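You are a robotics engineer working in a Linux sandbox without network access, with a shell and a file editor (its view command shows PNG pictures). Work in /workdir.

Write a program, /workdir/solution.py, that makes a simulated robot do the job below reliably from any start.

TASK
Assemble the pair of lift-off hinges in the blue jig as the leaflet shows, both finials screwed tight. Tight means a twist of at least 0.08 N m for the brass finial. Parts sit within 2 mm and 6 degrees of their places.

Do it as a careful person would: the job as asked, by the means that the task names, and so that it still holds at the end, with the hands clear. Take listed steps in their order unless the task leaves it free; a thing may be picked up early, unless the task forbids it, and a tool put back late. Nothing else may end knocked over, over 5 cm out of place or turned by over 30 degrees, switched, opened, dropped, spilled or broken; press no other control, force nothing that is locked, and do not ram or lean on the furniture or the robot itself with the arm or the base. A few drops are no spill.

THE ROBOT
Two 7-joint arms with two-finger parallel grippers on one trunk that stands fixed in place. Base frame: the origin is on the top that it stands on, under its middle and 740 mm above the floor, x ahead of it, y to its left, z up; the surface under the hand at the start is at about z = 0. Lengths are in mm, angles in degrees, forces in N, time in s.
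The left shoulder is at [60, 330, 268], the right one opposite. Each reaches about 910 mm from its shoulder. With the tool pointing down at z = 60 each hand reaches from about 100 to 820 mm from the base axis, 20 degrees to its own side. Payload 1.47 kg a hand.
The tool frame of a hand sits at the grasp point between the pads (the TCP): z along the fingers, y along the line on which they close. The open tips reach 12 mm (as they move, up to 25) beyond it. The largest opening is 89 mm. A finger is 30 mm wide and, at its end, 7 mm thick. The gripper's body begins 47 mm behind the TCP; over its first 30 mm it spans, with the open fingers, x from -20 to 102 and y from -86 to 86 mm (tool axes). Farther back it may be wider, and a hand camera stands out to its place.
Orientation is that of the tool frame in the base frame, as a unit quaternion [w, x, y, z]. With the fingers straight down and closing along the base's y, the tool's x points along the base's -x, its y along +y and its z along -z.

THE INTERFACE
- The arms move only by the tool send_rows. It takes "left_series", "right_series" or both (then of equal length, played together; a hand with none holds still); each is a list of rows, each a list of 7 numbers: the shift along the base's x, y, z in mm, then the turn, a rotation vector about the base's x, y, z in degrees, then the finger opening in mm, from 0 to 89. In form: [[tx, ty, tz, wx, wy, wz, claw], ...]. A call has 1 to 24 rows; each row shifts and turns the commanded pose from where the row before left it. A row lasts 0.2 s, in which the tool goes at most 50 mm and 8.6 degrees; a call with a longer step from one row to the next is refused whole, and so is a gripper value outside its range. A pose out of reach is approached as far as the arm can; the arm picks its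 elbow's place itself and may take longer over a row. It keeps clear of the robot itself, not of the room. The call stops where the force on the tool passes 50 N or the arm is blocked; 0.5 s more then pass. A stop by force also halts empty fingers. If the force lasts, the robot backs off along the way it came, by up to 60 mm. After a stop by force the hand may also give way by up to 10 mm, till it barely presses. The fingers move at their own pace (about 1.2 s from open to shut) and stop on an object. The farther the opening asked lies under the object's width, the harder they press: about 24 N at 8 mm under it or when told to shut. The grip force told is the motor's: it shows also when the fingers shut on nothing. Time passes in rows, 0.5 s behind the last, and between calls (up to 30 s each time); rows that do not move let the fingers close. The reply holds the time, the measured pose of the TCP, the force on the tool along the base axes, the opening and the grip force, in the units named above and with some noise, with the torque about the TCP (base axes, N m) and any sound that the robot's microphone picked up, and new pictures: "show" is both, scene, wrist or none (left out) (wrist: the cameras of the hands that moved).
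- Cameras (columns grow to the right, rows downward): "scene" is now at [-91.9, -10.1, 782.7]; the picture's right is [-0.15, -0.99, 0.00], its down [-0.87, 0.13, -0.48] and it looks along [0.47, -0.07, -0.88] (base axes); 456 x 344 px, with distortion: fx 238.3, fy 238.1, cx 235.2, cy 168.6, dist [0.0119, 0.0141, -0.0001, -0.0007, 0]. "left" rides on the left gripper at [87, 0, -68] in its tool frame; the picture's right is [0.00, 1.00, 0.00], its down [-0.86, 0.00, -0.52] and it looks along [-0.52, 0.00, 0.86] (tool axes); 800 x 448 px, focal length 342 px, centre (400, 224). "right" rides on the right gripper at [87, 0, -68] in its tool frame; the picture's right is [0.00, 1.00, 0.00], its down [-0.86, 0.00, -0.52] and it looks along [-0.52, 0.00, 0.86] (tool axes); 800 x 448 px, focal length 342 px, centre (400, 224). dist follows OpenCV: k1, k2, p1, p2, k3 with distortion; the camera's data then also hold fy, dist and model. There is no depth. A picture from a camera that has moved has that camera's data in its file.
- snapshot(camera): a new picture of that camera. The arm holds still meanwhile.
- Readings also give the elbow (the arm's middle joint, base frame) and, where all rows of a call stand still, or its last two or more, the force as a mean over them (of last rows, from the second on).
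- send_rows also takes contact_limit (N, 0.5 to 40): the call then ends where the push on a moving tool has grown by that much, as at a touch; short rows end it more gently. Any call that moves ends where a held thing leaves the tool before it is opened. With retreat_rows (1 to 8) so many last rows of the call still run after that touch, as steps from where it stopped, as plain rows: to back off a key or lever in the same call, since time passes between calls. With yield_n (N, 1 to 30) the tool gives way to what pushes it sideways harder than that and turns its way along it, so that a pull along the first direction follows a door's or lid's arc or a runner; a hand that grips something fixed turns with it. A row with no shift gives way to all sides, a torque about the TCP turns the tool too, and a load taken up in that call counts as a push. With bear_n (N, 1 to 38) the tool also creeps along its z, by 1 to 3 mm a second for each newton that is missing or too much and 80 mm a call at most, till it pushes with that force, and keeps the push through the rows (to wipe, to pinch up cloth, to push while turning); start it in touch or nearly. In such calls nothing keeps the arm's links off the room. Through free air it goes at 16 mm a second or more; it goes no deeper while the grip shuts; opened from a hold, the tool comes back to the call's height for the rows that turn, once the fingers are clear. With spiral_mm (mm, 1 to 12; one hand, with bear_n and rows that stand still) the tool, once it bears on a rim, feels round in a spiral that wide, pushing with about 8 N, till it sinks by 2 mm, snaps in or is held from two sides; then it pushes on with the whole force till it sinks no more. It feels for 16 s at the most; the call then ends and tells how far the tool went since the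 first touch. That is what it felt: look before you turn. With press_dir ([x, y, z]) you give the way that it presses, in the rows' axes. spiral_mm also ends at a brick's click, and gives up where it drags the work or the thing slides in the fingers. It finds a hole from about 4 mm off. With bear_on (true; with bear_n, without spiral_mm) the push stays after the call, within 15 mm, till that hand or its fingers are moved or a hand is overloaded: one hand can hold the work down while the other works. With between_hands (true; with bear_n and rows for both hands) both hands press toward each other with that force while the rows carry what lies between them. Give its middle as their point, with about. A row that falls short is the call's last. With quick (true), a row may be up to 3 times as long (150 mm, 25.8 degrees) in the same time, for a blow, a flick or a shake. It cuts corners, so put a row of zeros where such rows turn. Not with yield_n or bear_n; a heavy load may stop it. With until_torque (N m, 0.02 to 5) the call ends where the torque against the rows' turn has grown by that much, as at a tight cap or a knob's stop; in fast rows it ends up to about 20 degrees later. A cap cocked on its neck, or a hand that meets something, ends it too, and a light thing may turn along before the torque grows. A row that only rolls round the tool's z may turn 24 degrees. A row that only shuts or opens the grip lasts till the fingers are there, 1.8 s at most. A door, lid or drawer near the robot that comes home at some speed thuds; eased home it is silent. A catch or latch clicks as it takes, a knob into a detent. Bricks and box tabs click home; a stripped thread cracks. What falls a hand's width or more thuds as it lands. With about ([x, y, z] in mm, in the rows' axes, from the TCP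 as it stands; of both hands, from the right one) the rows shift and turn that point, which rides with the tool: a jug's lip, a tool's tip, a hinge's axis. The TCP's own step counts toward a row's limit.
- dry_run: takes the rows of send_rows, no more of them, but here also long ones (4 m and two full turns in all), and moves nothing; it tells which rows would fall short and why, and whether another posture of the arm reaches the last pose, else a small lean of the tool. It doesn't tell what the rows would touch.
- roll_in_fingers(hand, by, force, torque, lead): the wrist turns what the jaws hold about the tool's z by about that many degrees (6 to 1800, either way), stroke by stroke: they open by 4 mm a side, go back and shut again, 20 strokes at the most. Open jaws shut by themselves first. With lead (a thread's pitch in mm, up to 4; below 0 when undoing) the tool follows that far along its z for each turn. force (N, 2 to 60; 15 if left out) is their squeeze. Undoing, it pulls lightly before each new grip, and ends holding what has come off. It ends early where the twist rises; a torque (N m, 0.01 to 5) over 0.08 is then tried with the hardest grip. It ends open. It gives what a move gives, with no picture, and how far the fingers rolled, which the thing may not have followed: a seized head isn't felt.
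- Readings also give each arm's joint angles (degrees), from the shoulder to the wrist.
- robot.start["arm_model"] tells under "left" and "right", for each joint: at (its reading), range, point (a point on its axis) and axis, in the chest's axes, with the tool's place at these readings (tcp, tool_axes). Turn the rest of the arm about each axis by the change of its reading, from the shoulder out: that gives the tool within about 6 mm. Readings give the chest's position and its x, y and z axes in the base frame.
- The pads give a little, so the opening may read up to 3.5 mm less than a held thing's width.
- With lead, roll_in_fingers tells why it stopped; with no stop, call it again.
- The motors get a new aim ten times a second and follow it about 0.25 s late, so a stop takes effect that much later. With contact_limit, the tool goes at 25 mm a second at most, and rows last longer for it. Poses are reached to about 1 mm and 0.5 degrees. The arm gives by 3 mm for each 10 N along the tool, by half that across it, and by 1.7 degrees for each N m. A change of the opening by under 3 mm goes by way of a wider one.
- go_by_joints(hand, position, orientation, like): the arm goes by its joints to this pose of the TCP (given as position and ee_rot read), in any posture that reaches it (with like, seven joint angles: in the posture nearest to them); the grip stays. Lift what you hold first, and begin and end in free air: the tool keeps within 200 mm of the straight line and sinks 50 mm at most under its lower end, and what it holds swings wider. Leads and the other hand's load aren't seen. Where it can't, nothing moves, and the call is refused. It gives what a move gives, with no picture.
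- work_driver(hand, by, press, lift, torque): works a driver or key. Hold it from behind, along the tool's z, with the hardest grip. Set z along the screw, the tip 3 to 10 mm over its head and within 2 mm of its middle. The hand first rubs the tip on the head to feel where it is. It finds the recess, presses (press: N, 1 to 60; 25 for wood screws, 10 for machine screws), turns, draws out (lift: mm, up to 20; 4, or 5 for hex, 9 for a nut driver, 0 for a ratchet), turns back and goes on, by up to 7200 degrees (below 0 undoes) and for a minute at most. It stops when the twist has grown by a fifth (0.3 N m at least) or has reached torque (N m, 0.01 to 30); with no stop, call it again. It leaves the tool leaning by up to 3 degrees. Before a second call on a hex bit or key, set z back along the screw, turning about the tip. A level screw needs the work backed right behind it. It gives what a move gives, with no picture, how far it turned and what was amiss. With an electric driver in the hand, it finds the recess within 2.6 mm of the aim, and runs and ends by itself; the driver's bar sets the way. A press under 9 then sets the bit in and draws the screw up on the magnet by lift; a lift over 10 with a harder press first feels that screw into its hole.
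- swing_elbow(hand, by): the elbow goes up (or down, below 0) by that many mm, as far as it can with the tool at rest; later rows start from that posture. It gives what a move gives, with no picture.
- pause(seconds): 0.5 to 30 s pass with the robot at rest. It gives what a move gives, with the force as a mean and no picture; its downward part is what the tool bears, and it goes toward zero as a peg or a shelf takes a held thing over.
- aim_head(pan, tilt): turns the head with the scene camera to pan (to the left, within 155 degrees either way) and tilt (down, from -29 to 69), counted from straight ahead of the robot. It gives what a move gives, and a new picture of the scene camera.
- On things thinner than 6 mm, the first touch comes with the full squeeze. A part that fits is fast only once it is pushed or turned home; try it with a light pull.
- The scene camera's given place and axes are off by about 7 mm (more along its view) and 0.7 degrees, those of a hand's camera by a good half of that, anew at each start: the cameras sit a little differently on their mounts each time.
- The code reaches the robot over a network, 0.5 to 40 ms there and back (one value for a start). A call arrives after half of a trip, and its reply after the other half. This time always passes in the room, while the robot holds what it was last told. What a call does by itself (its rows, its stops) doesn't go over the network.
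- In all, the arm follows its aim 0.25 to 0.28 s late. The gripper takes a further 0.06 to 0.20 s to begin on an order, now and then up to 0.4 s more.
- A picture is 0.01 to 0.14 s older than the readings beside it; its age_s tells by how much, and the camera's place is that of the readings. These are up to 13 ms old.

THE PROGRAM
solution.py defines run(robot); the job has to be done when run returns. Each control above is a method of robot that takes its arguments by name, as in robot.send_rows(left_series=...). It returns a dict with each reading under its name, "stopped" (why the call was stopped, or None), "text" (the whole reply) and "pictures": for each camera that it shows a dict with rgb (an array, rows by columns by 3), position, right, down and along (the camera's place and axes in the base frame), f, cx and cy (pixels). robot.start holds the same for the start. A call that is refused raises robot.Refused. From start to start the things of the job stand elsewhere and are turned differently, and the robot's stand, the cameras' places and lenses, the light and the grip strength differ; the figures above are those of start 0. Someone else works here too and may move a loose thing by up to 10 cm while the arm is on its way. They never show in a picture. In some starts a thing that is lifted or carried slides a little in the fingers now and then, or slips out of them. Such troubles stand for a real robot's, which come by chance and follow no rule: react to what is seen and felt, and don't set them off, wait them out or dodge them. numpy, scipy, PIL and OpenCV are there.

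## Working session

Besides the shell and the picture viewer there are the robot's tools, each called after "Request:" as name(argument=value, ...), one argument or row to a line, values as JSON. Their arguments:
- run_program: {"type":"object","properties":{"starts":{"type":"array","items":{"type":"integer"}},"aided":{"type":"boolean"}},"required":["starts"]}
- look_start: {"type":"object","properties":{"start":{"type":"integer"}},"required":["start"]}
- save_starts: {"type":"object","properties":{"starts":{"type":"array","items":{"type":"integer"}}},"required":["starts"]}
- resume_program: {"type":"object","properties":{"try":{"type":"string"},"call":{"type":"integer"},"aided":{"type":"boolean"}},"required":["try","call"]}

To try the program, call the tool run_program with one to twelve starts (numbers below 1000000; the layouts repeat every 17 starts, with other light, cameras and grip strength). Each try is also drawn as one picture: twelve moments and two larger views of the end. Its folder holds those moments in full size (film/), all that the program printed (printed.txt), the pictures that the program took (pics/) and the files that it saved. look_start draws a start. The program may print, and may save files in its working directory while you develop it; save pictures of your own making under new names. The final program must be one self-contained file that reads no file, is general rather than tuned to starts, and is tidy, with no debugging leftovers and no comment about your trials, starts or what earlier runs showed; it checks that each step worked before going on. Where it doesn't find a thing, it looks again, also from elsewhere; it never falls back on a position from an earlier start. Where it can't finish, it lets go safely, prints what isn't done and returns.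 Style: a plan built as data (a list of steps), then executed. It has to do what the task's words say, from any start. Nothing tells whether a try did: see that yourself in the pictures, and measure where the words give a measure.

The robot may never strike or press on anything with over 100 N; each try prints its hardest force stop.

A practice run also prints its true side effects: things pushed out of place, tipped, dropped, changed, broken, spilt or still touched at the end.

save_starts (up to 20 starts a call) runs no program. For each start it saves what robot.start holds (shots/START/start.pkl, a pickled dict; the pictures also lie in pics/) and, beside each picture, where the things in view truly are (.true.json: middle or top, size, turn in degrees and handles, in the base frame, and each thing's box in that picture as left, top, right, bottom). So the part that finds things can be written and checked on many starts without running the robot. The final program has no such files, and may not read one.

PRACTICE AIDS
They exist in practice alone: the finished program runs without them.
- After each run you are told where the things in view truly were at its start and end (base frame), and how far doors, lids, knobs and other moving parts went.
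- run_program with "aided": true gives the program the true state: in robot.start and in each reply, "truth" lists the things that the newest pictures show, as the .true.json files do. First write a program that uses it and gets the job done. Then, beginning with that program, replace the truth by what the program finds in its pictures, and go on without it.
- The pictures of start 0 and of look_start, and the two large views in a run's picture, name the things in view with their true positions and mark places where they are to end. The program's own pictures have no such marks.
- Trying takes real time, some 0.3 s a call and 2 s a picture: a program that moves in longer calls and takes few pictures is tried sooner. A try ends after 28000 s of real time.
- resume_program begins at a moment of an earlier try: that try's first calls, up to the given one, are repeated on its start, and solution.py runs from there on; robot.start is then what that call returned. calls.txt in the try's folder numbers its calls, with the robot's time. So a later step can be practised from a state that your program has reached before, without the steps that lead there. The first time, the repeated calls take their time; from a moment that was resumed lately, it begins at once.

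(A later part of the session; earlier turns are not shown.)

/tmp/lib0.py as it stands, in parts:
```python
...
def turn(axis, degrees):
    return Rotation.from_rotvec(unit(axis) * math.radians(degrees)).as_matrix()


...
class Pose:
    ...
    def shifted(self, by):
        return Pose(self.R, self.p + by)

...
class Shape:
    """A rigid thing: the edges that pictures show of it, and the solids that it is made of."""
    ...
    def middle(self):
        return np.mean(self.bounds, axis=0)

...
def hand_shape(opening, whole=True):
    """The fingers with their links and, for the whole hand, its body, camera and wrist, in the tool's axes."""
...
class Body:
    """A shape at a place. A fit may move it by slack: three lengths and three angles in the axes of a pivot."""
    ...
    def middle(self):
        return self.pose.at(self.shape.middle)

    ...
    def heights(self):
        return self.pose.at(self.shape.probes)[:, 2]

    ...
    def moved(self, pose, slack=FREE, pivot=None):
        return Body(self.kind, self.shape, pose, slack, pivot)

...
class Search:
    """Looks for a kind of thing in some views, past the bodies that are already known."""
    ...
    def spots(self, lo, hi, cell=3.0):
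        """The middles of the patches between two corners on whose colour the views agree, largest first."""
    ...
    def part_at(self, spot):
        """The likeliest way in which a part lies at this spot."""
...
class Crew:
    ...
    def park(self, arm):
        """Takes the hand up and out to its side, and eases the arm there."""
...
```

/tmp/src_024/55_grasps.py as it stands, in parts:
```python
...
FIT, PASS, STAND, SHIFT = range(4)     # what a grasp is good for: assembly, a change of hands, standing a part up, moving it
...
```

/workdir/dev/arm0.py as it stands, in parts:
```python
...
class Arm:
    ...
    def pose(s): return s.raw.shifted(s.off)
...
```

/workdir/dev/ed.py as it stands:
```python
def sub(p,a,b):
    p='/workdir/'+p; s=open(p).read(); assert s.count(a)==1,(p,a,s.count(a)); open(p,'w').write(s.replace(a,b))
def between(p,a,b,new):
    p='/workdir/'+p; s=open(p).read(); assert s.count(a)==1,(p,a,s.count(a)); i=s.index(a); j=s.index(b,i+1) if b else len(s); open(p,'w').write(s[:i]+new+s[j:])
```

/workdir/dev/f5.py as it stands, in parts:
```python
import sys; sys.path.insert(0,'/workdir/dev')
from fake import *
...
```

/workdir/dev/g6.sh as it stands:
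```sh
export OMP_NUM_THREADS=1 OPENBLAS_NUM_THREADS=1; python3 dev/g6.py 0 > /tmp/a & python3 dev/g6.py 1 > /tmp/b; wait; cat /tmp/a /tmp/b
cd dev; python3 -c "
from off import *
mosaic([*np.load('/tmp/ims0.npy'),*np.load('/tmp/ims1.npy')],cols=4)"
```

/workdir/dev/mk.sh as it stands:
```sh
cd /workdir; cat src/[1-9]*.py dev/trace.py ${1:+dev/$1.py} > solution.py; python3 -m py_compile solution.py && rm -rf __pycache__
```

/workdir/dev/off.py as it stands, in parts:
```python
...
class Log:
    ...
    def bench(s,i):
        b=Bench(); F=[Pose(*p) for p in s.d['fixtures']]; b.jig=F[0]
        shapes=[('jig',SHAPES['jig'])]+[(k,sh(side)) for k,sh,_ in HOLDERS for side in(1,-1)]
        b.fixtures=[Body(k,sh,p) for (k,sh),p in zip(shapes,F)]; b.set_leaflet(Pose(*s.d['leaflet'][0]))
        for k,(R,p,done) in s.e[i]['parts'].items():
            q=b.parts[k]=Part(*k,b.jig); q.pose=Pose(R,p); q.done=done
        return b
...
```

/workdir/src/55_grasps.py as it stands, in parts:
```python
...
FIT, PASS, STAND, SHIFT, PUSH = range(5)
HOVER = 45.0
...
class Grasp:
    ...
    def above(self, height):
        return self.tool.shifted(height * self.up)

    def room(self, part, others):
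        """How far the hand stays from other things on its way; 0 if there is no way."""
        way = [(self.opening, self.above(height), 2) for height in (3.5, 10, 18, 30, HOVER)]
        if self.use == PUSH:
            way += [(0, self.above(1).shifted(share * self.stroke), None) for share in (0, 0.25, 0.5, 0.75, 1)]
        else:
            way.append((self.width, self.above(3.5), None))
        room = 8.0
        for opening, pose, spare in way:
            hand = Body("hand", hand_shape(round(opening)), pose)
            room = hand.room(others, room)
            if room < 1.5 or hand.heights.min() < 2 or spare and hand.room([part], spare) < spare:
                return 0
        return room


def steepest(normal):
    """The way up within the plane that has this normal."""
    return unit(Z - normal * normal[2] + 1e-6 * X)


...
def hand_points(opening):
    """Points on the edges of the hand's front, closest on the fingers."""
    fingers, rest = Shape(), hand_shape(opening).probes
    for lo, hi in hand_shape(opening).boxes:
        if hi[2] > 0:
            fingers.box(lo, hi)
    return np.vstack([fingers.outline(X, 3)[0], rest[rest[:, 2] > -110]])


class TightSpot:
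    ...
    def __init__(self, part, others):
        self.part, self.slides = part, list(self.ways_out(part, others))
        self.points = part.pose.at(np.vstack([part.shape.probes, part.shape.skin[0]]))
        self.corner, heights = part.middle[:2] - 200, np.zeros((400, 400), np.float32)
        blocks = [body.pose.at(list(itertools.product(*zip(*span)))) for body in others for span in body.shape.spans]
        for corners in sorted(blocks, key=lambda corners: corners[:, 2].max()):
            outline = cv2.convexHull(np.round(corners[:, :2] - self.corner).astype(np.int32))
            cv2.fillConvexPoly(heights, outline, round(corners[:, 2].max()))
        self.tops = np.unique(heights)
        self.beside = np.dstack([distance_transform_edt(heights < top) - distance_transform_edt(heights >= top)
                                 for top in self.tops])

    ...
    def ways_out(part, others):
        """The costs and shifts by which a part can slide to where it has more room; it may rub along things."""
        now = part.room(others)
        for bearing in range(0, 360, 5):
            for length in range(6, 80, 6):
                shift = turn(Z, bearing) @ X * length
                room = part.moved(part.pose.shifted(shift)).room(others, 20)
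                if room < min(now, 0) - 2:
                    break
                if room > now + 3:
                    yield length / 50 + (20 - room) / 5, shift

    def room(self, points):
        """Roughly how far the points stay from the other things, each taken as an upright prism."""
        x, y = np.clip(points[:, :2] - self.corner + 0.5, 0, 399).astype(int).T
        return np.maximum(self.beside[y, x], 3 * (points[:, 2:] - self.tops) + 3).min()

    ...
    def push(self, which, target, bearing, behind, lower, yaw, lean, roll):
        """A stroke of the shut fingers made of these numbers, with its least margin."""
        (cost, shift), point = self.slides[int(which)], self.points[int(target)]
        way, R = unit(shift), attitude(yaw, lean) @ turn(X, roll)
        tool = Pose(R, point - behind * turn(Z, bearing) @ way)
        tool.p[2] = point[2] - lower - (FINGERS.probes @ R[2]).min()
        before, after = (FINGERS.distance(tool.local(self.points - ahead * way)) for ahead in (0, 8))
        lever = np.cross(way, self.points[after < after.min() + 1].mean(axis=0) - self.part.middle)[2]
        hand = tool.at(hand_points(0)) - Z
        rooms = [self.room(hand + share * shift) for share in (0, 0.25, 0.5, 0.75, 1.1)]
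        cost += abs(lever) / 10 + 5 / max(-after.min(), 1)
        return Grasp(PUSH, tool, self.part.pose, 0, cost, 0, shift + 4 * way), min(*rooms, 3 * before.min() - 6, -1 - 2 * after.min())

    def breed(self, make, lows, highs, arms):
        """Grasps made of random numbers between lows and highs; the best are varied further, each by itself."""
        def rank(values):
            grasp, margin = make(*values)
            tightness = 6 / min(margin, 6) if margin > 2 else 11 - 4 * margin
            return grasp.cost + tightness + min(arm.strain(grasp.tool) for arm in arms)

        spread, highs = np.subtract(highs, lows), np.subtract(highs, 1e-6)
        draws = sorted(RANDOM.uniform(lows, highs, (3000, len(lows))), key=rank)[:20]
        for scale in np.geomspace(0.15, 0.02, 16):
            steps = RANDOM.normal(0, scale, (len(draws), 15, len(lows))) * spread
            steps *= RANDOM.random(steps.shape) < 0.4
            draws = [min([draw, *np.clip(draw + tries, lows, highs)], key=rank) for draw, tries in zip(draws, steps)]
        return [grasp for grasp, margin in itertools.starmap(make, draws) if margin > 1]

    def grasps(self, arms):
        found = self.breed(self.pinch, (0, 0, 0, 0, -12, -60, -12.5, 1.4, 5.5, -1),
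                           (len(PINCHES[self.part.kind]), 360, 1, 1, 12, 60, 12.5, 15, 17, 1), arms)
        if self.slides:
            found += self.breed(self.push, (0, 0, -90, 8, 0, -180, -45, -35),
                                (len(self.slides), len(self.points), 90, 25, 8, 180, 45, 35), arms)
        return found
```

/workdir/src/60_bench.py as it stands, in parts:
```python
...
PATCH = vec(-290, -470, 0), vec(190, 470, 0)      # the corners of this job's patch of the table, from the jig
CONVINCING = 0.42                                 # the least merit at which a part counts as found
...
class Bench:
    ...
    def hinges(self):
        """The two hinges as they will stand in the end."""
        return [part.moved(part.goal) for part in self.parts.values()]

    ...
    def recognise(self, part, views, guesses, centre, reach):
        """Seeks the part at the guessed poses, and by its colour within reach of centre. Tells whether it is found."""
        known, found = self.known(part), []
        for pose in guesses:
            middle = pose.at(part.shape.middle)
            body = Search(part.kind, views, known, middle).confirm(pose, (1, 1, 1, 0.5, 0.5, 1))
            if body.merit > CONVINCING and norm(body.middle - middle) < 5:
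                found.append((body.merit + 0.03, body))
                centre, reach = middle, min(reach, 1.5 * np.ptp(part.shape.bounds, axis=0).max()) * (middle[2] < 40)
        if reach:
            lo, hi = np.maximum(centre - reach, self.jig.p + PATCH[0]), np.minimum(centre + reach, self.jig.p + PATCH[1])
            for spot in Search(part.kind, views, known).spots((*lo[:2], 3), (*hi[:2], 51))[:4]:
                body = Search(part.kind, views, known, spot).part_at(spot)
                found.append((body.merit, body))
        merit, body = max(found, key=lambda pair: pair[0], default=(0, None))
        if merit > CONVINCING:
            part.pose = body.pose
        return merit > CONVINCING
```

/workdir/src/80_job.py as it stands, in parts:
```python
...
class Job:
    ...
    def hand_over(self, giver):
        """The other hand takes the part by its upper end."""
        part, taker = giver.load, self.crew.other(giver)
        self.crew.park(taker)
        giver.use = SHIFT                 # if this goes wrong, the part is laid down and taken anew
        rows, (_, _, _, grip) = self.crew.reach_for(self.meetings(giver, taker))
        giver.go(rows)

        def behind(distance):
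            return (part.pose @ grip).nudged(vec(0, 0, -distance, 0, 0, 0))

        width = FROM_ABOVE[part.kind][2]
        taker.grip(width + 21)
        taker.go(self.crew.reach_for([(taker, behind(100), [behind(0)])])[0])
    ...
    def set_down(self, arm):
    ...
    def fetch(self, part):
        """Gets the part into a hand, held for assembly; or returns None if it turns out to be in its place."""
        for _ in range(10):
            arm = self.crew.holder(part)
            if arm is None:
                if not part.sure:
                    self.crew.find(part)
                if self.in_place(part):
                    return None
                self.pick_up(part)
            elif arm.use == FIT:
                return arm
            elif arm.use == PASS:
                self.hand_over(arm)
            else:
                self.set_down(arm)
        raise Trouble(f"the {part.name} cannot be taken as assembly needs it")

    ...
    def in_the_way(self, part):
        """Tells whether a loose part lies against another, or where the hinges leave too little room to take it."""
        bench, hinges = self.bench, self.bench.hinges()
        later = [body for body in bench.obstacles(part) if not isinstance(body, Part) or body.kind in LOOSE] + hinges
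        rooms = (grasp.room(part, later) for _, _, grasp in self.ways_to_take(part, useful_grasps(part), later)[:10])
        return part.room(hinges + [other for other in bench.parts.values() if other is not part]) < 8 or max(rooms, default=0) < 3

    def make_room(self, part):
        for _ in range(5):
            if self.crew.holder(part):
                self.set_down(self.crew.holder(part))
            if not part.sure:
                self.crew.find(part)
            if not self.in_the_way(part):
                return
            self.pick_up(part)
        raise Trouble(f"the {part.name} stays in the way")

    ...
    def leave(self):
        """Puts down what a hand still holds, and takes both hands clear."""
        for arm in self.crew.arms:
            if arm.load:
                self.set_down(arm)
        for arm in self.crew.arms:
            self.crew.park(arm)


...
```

```bash
cd /workdir && cat > /tmp/e.py <<'E'
import sys; sys.path.insert(0,'/workdir/dev')
from ed import *
between('src/55_grasps.py',"    def room(self, part, others):","def steepest(",'''    def room(self, part, others):
        """How far the hand stays from other things on its way; 0 if there is no way."""
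        down = [Body("hand", hand_shape(round(self.opening)), self.above(height)) for height in (3.5, 10, 18, 30, HOVER)]
        along = [down[0].moved(self.above(1).shifted(share * self.stroke)) for share in np.linspace(0, 1, 7) if self.use == PUSH]
        room = 8.0
        for hand in down + along:
            room = hand.room(others, room)
            if room < 1.5 or hand.heights.min() < 2 or hand in down and hand.room([part], 2) < 2:
                return 0
        return room * (Body("hand", hand_shape(round(self.width)), self.above(3.5)).room(others, 1) > -0.5)


''')
sub('src/55_grasps.py',"""    fingers, rest = Shape(), hand_shape(opening).probes
""","""    fingers = Shape()
""")
sub('src/55_grasps.py',"rest[rest[:, 2] > -110]])","hand_shape(opening).probes])")
sub('src/55_grasps.py',"Points on the edges of the hand's front, closest on the fingers.","Points on the edges of the hand, closest together on the fingers.")
sub('src/55_grasps.py',"part.middle[:2] - 200, np.zeros((400, 400), np.float32)","part.middle[:2] - 300, np.zeros((600, 600), np.float32)")
sub('src/55_grasps.py',"0, 399)","0, 599)")
sub('src/55_grasps.py',"""                                 for top in self.tops])""","""                                 for top in self.tops]).astype(np.float32)""")
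between('src/55_grasps.py',"        now = part.room(others)\n","    def room(self, points)",'''        def rooms(shift):
            return np.array([part.moved(part.pose.shifted(shift + height * Z)).room(others, 20) for height in (0, 6)])

        now = rooms(0)
        for bearing in range(0, 360, 5):
            for length in range(7, 80, 7):
                shift = turn(Z, bearing) @ X * length
                then = rooms(shift)
                if then[0] < min(now[0], 0) - 2:
                    break
                if max(then - now) > 3:
                    yield length / 50 + (20 - then.mean()) / 5, shift

''')
sub('src/55_grasps.py',"""        x, y = np.clip(points[:, :2] - self.corner + 0.5, 0, 599).astype(int).T
        return np.maximum(self.beside[y, x], 3 * (points[:, 2:] - self.tops) + 3).min()
""","""        x, y = np.clip(points[:, :2] - self.corner + 0.5, 0, 599).astype(int).T
        gaps = np.maximum(self.beside[y, x], 3 * (points[:, 2:].astype(np.float32) - self.tops) + 3)
        return gaps.min() - 0.02 * np.count_nonzero(gaps < 0)
""")
sub('src/55_grasps.py',"(0, 0, -90, 8, 0, -180, -45, -35)","(0, 0, -90, 8, 0, -180, -55, -35)")
sub('src/55_grasps.py',"90, 25, 8, 180, 45, 35)","90, 25, 8, 180, 55, 35)")
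sub('src/55_grasps.py',"min(*rooms, 3 * before.min() - 6, -1 - 2 * after.min())","min(*rooms, 3 * before.min() - 6, -1 - 2 * after.min())")
sub('src/55_grasps.py',"""        draws = sorted(RANDOM.uniform(lows, highs, (3000, len(lows))), key=rank)[:20]
        for scale in np.geomspace(0.15, 0.02, 16):""","""        draws = sorted(RANDOM.uniform(lows, highs, (4000, len(lows))), key=rank)[:20]
        for scale in np.geomspace(0.2, 0.02, 20):""")
E
python3 /tmp/e.py; sh dev/g6.sh
```

```text
== 024_start0 34 ring mid [298.4  50.   13. ] tilt 0.0 az 0 38.5s
pinch 3 3    16.2 left w 15.8 open 31 cost 2.8 room 2.0 tips [288.  45.   9.] lean 4 yaw 23 stroke None
push 6 4    19.1 left w 0 open 0 cost 5.5 room 1.7 tips [294.  25.  15.] lean 35 yaw -159 stroke [-32.53  32.53   0.  ]
== 024_start2 13 finial mid [322.4 -77.1  21.7] tilt 47.9 az -109 29.9s
pinch 20 18    14.2 right w 16.6 open 33 cost 2.3 room 4.4 tips [322. -66.  21.] lean 29 yaw -87 stroke None
push 20 19    14.7 right w 0 open 0 cost 2.9 room 4.6 tips [349. -76.  24.] lean 6 yaw -179 stroke [-66.75   5.84   0.  ]
== 024_start13 13 door leaf mid [ 284.2 -172.1   10.1] tilt 94.7 az 158 29.2s
pinch 3 3    16.2 right w 31.8 open 49 cost 3.7 room 3.6 tips [ 320. -195.    7.] lean 1 yaw -22 stroke None
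push 17 9    17.2 right w 0 open 0 cost 5.2 room 3.8 tips [ 347. -203.   17.] lean 28 yaw 151 stroke [-73.41  34.23   0.  ]
== 024_start10 30 door leaf mid [215.9  15.    6. ] tilt 90.0 az -100 29.3s
pinch 20 20    14.3 left w 47.0 open 64 cost 2.7 room 5.7 tips [240. -16.   8.] lean 24 yaw 170 stroke None
push 20 18    14.8 right w 0 open 0 cost 3.2 room 6.8 tips [232. -56.  14.] lean 24 yaw -84 stroke [-14.07  79.77   0.  ]
== 024_start2 100 finial mid [321.8 -77.   22.4] tilt 48.0 az -108 46.4s
pinch 2 0
push 10 5    15.5 right w 0 open 0 cost 3.1 room 2.9 tips [334. -63.  32.] lean 35 yaw -69 stroke [-57.96 -15.53   0.  ]
== 024_start13 50 door leaf mid [ 283.7 -172.2   10.9] tilt 95.2 az 158 26.4s
pinch 12 8    16.7 right w 31.8 open 49 cost 4.4 room 3.6 tips [ 328. -199.   21.] lean 56 yaw 158 stroke None
push 13 10    16.9 right w 0 open 0 cost 4.5 room 2.9 tips [ 303. -167.   21.] lean 25 yaw 126 stroke [-66.35  46.46   0.  ]
== 024_start13 80 door leaf mid [ 283.5 -173.6    6.1] tilt 89.9 az 150 28.3s
pinch 5 1    19.2 right w 31.8 open 37 cost 5.2 room 1.6 tips [ 321. -205.   10.] lean 46 yaw 149 stroke None
push 3 2    22.0 left w 0 open 0 cost 8.4 room 2.1 tips [ 304. -168.   21.] lean 33 yaw 153 stroke [-64.09  37.     0.  ]
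== 024_start10 100 door leaf mid [221.5  16.5   5.7] tilt 89.9 az -103 28.9s
pinch 15 15    15.0 right w 47.0 open 64 cost 2.8 room 4.3 tips [232. -13.   6.] lean 4 yaw -13 stroke None
push 15 10    16.6 left w 0 open 0 cost 4.8 room 5.4 tips [221. -53.  15.] lean 20 yaw 26 stroke [-14.07  79.77   0.  ]
```

```bash
cd /workdir && cat > /tmp/e.py <<'E'
import sys; sys.path.insert(0,'/workdir/dev')
from ed import *
sub('src/80_job.py',"        giver.use = SHIFT                 # if this goes wrong, the part is laid down and taken anew\n","        part.fumbles[PASS] += 1\n")
sub('src/80_job.py',"            elif arm.use == PASS:\n","            elif arm.use == PASS and part.fumbles[PASS] < 2:\n")
sub('src/80_job.py',"""            if not self.in_the_way(part):
                return
""","""            if not self.in_the_way(part) or part.failures > 3 and part.room(self.bench.hinges()) > 3:
                return
""")
between('src/80_job.py',"        for arm in self.crew.arms:\n            if arm.load:","\n\nSIDES",'''        for arm in sorted(self.crew.arms, key=lambda arm: bool(arm.load)):
            if arm.load:
                self.set_down(arm)
            self.crew.park(arm)
''')
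sub('src/60_bench.py',"""        if reach:
            lo, hi = np.maximum(centre - reach, self.jig.p + PATCH[0]), np.minimum(centre + reach, self.jig.p + PATCH[1])
            for spot in Search(part.kind, views, known).spots((*lo[:2], 3), (*hi[:2], 51))[:4]:
                body = Search(part.kind, views, known, spot).part_at(spot)
                found.append((body.merit, body))
""","""        lo, hi = np.maximum(centre - reach, self.jig.p + PATCH[0]), np.minimum(centre + reach, self.jig.p + PATCH[1])
        for bottom, top in ((3, 51), (57, 123)) if reach else ():
            for spot in Search(part.kind, views, known).spots((*lo[:2], bottom), (*hi[:2], top))[:4]:
                body = Search(part.kind, views, known, spot).part_at(spot)
                found.append((body.merit, body))
            if any(merit > CONVINCING for merit, _ in found):
                break
""")
E
python3 /tmp/e.py; sh dev/mk.sh
```

```text
(no output)
```

Request:
run_program(
  starts=[0,2,10,13],
  aided=true,
)

```text
start 0: the program ran to its end; ended at 672 s after 376 calls; force stops 0; side effects: none; picture: runs/027_start0/film.png
truly, at the start (base frame, mm): frame leaf middle [350.0, 169.0, 58.0], turned 90.0 degrees; steel pivot pin middle [245.0, 125.0, 46.0], turned -90.0 degrees; door leaf middle [271.0, 269.0, 7.0], turned 69.0 degrees; frame leaf middle [350.0, -309.0, 58.0], turned -90.0 degrees; steel pivot pin middle [245.0, -265.0, 46.0], turned -90.0 degrees; door leaf middle [373.0, -471.0, 5.0], turned -67.0 degrees; brass finial middle [408.0, 295.0, 13.0], turned -129.0 degrees; brass finial middle [446.0, -269.0, 13.0], turned 63.0 degrees; leaflet middle [590.0, -154.0, 133.0], turned -95.0 degrees
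truly, at the end (base frame, mm): frame leaf middle [330.0, 17.0, 60.0], turned 90.0 degrees; brass bearing ring middle [330.0, -4.0, 60.0], turned -158.0 degrees; door leaf middle [330.0, -20.0, 60.0], turned -89.0 degrees; frame leaf middle [330.0, -157.0, 60.0], turned -90.0 degrees; brass bearing ring middle [330.0, -137.0, 60.0], turned -75.0 degrees; door leaf middle [330.0, -121.0, 60.0], turned 91.0 degrees; brass finial middle [330.0, -4.0, 118.0], turned -29.0 degrees; brass finial middle [330.0, -137.0, 118.0], turned -156.0 degrees; grooved roller middle [310.0, 460.0, 9.0], turned -90.0 degrees; grooved roller middle [242.0, 495.0, 9.0], turned -90.0 degrees; grooved roller middle [310.0, 530.0, 9.0], turned -90.0 degrees; black bridge plate middle [400.0, 520.0, 21.0], turned -90.0 degrees; grooved roller middle [242.0, 565.0, 9.0], turned -90.0 degrees; grooved roller middle [310.0, 600.0, 9.0], turned -90.0 degrees; guide pillar middle [185.0, -770.0, 54.0], turned -90.0 degrees; hole punch middle [135.0, -770.0, 29.0], turned -90.0 degrees
calls 376 pictures 75 real 570 cpu 49

start 2: the program ran to its end; ended at 1183 s after 659 calls; force stops 0; side effects: none; picture: runs/027_start2/film.png
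truly, at the start (base frame, mm): frame leaf middle [350.0, 169.0, 58.0], turned 90.0 degrees; door leaf middle [118.0, 60.0, 5.0], turned -179.0 degrees; frame leaf middle [350.0, -309.0, 58.0], turned -90.0 degrees; door leaf middle [224.0, -432.0, 5.0], turned -68.0 degrees; brass finial middle [350.0, 316.0, 8.0], turned 179.0 degrees; brass finial middle [322.0, -76.0, 21.0], turned 141.0 degrees; leaflet middle [580.0, -103.0, 133.0], turned -97.0 degrees; grooved roller middle [310.0, 460.0, 9.0], turned -90.0 degrees
truly, at the end (base frame, mm): frame leaf middle [330.0, 17.0, 60.0], turned 90.0 degrees; door leaf middle [330.0, -19.0, 60.0], turned -89.0 degrees; frame leaf middle [330.0, -157.0, 60.0], turned -90.0 degrees; brass bearing ring middle [330.0, -136.0, 60.0], turned -42.0 degrees; door leaf middle [331.0, -120.0, 60.0], turned 91.0 degrees; brass finial middle [330.0, -3.0, 118.0], turned -133.0 degrees; brass finial middle [332.0, -136.0, 118.0], turned -155.0 degrees; grooved roller middle [310.0, 460.0, 9.0], turned -90.0 degrees; grooved roller middle [242.0, 495.0, 9.0], turned -90.0 degrees; grooved roller middle [310.0, 530.0, 9.0], turned -90.0 degrees; black bridge plate middle [400.0, 520.0, 21.0], turned -90.0 degrees; grooved roller middle [242.0, 565.0, 9.0], turned -90.0 degrees; grooved roller middle [310.0, 600.0, 9.0], turned -90.0 degrees; guide pillar middle [185.0, -770.0, 54.0], turned -90.0 degrees; hole punch middle [135.0, -770.0, 29.0], turned -90.0 degrees; guide pillar middle [185.0, -830.0, 54.0], turned -90.0 degrees
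[c90] make_room: the right finial has slipped out of the right hand
[c132] make_room: no arm finds a way there
[c144] make_room: no arm finds a way there
[c525] screw: the right finial has slipped out of the right hand
[c646] check: the right finial is off its place
calls 659 pictures 124 real 976 cpu 173

start 10: the program ran to its end; ended at 1268 s after 740 calls; force stops 1, the hardest at 50 N; side effects: none; picture: runs/027_start10/film.png
truly, at the start (base frame, mm): frame leaf middle [300.0, 269.0, 58.0], turned 90.0 degrees; door leaf middle [109.0, 138.0, 5.0], turned -6.0 degrees; frame leaf middle [300.0, -209.0, 58.0], turned -90.0 degrees; door leaf middle [216.0, 15.0, 5.0], turned 170.0 degrees; brass finial middle [305.0, -359.0, 8.0], turned 52.0 degrees; leaflet middle [536.0, 94.0, 133.0], turned -90.0 degrees
truly, at the end (base frame, mm): frame leaf middle [280.0, 117.0, 60.0], turned 90.0 degrees; brass bearing ring middle [280.0, 97.0, 60.0], turned -14.0 degrees; door leaf middle [280.0, 81.0, 60.0], turned -89.0 degrees; frame leaf middle [280.0, -57.0, 60.0], turned -90.0 degrees; brass bearing ring middle [280.0, -37.0, 60.0], turned -120.0 degrees; door leaf middle [280.0, -20.0, 60.0], turned 91.0 degrees; brass finial middle [280.0, 97.0, 118.0], turned 107.0 degrees; brass finial middle [280.0, -36.0, 118.0], turned 52.0 degrees; grooved roller middle [260.0, 560.0, 9.0], turned -90.0 degrees; black bridge plate middle [350.0, 620.0, 21.0], turned -90.0 degrees; grooved roller middle [192.0, 595.0, 9.0], turned -90.0 degrees; grooved roller middle [260.0, 630.0, 9.0], turned -90.0 degrees; grooved roller middle [192.0, 665.0, 9.0], turned -90.0 degrees; grooved roller middle [260.0, 700.0, 9.0], turned -90.0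 degrees; guide pillar middle [135.0, -670.0, 54.0], turned -90.0 degrees; hole punch middle [85.0, -670.0, 29.0], turned -90.0 degrees
[c63] make_room: no arm finds a way there
[c139] make_room: the fingers did not shut on the right door leaf as they should
[c302] seat: the right ring has slipped out of the right hand
[c413] seat: the right door leaf has slipped out of the right hand
[c487] seat: the part does not come free
[c622] screw: no arm finds a way there
calls 740 pictures 146 real 1068 cpu 172

start 13: the program ran to its end; ended at 778 s after 427 calls; force stops 0; side effects: none; picture: runs/027_start13/film.png
truly, at the start (base frame, mm): frame leaf middle [350.0, 219.0, 58.0], turned 90.0 degrees; steel pivot pin middle [245.0, 175.0, 46.0], turned -90.0 degrees; door leaf middle [179.0, 159.0, 5.0], turned -168.0 degrees; frame leaf middle [350.0, -259.0, 58.0], turned -90.0 degrees; steel pivot pin middle [245.0, -215.0, 46.0], turned -90.0 degrees; door leaf middle [284.0, -172.0, 10.0], turned -111.0 degrees; brass finial middle [417.0, 135.0, 13.0], turned -82.0 degrees; brass finial middle [414.0, -256.0, 13.0], turned -50.0 degrees; leaflet middle [577.0, 55.0, 133.0], turned -96.0 degrees; grooved roller middle [310.0, 510.0, 9.0], turned -90.0 degrees
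truly, at the end (base frame, mm): frame leaf middle [330.0, 67.0, 60.0], turned 90.0 degrees; brass bearing ring middle [330.0, 47.0, 60.0], turned -170.0 degrees; door leaf middle [330.0, 31.0, 60.0], turned -89.0 degrees; frame leaf middle [330.0, -107.0, 60.0], turned -90.0 degrees; door leaf middle [330.0, -71.0, 60.0], turned 91.0 degrees; brass finial middle [330.0, 47.0, 118.0], turned 72.0 degrees; brass finial middle [330.0, -87.0, 118.0], turned -153.0 degrees; grooved roller middle [310.0, 510.0, 9.0], turned -90.0 degrees; grooved roller middle [242.0, 545.0, 9.0], turned -90.0 degrees; grooved roller middle [310.0, 580.0, 9.0], turned -90.0 degrees; black bridge plate middle [400.0, 570.0, 21.0], turned -90.0 degrees; grooved roller middle [242.0, 615.0, 9.0], turned -90.0 degrees; guide pillar middle [185.0, -720.0, 54.0], turned -90.0 degrees; grooved roller middle [310.0, 650.0, 9.0], turned -90.0 degrees; hole punch middle [135.0, -720.0, 29.0], turned -90.0 degrees; guide pillar middle [185.0, -780.0, 54.0], turned -90.0 degrees
[c55] make_room: the right door leaf has slipped out of the right hand
calls 427 pictures 83 real 698 cpu 108
```

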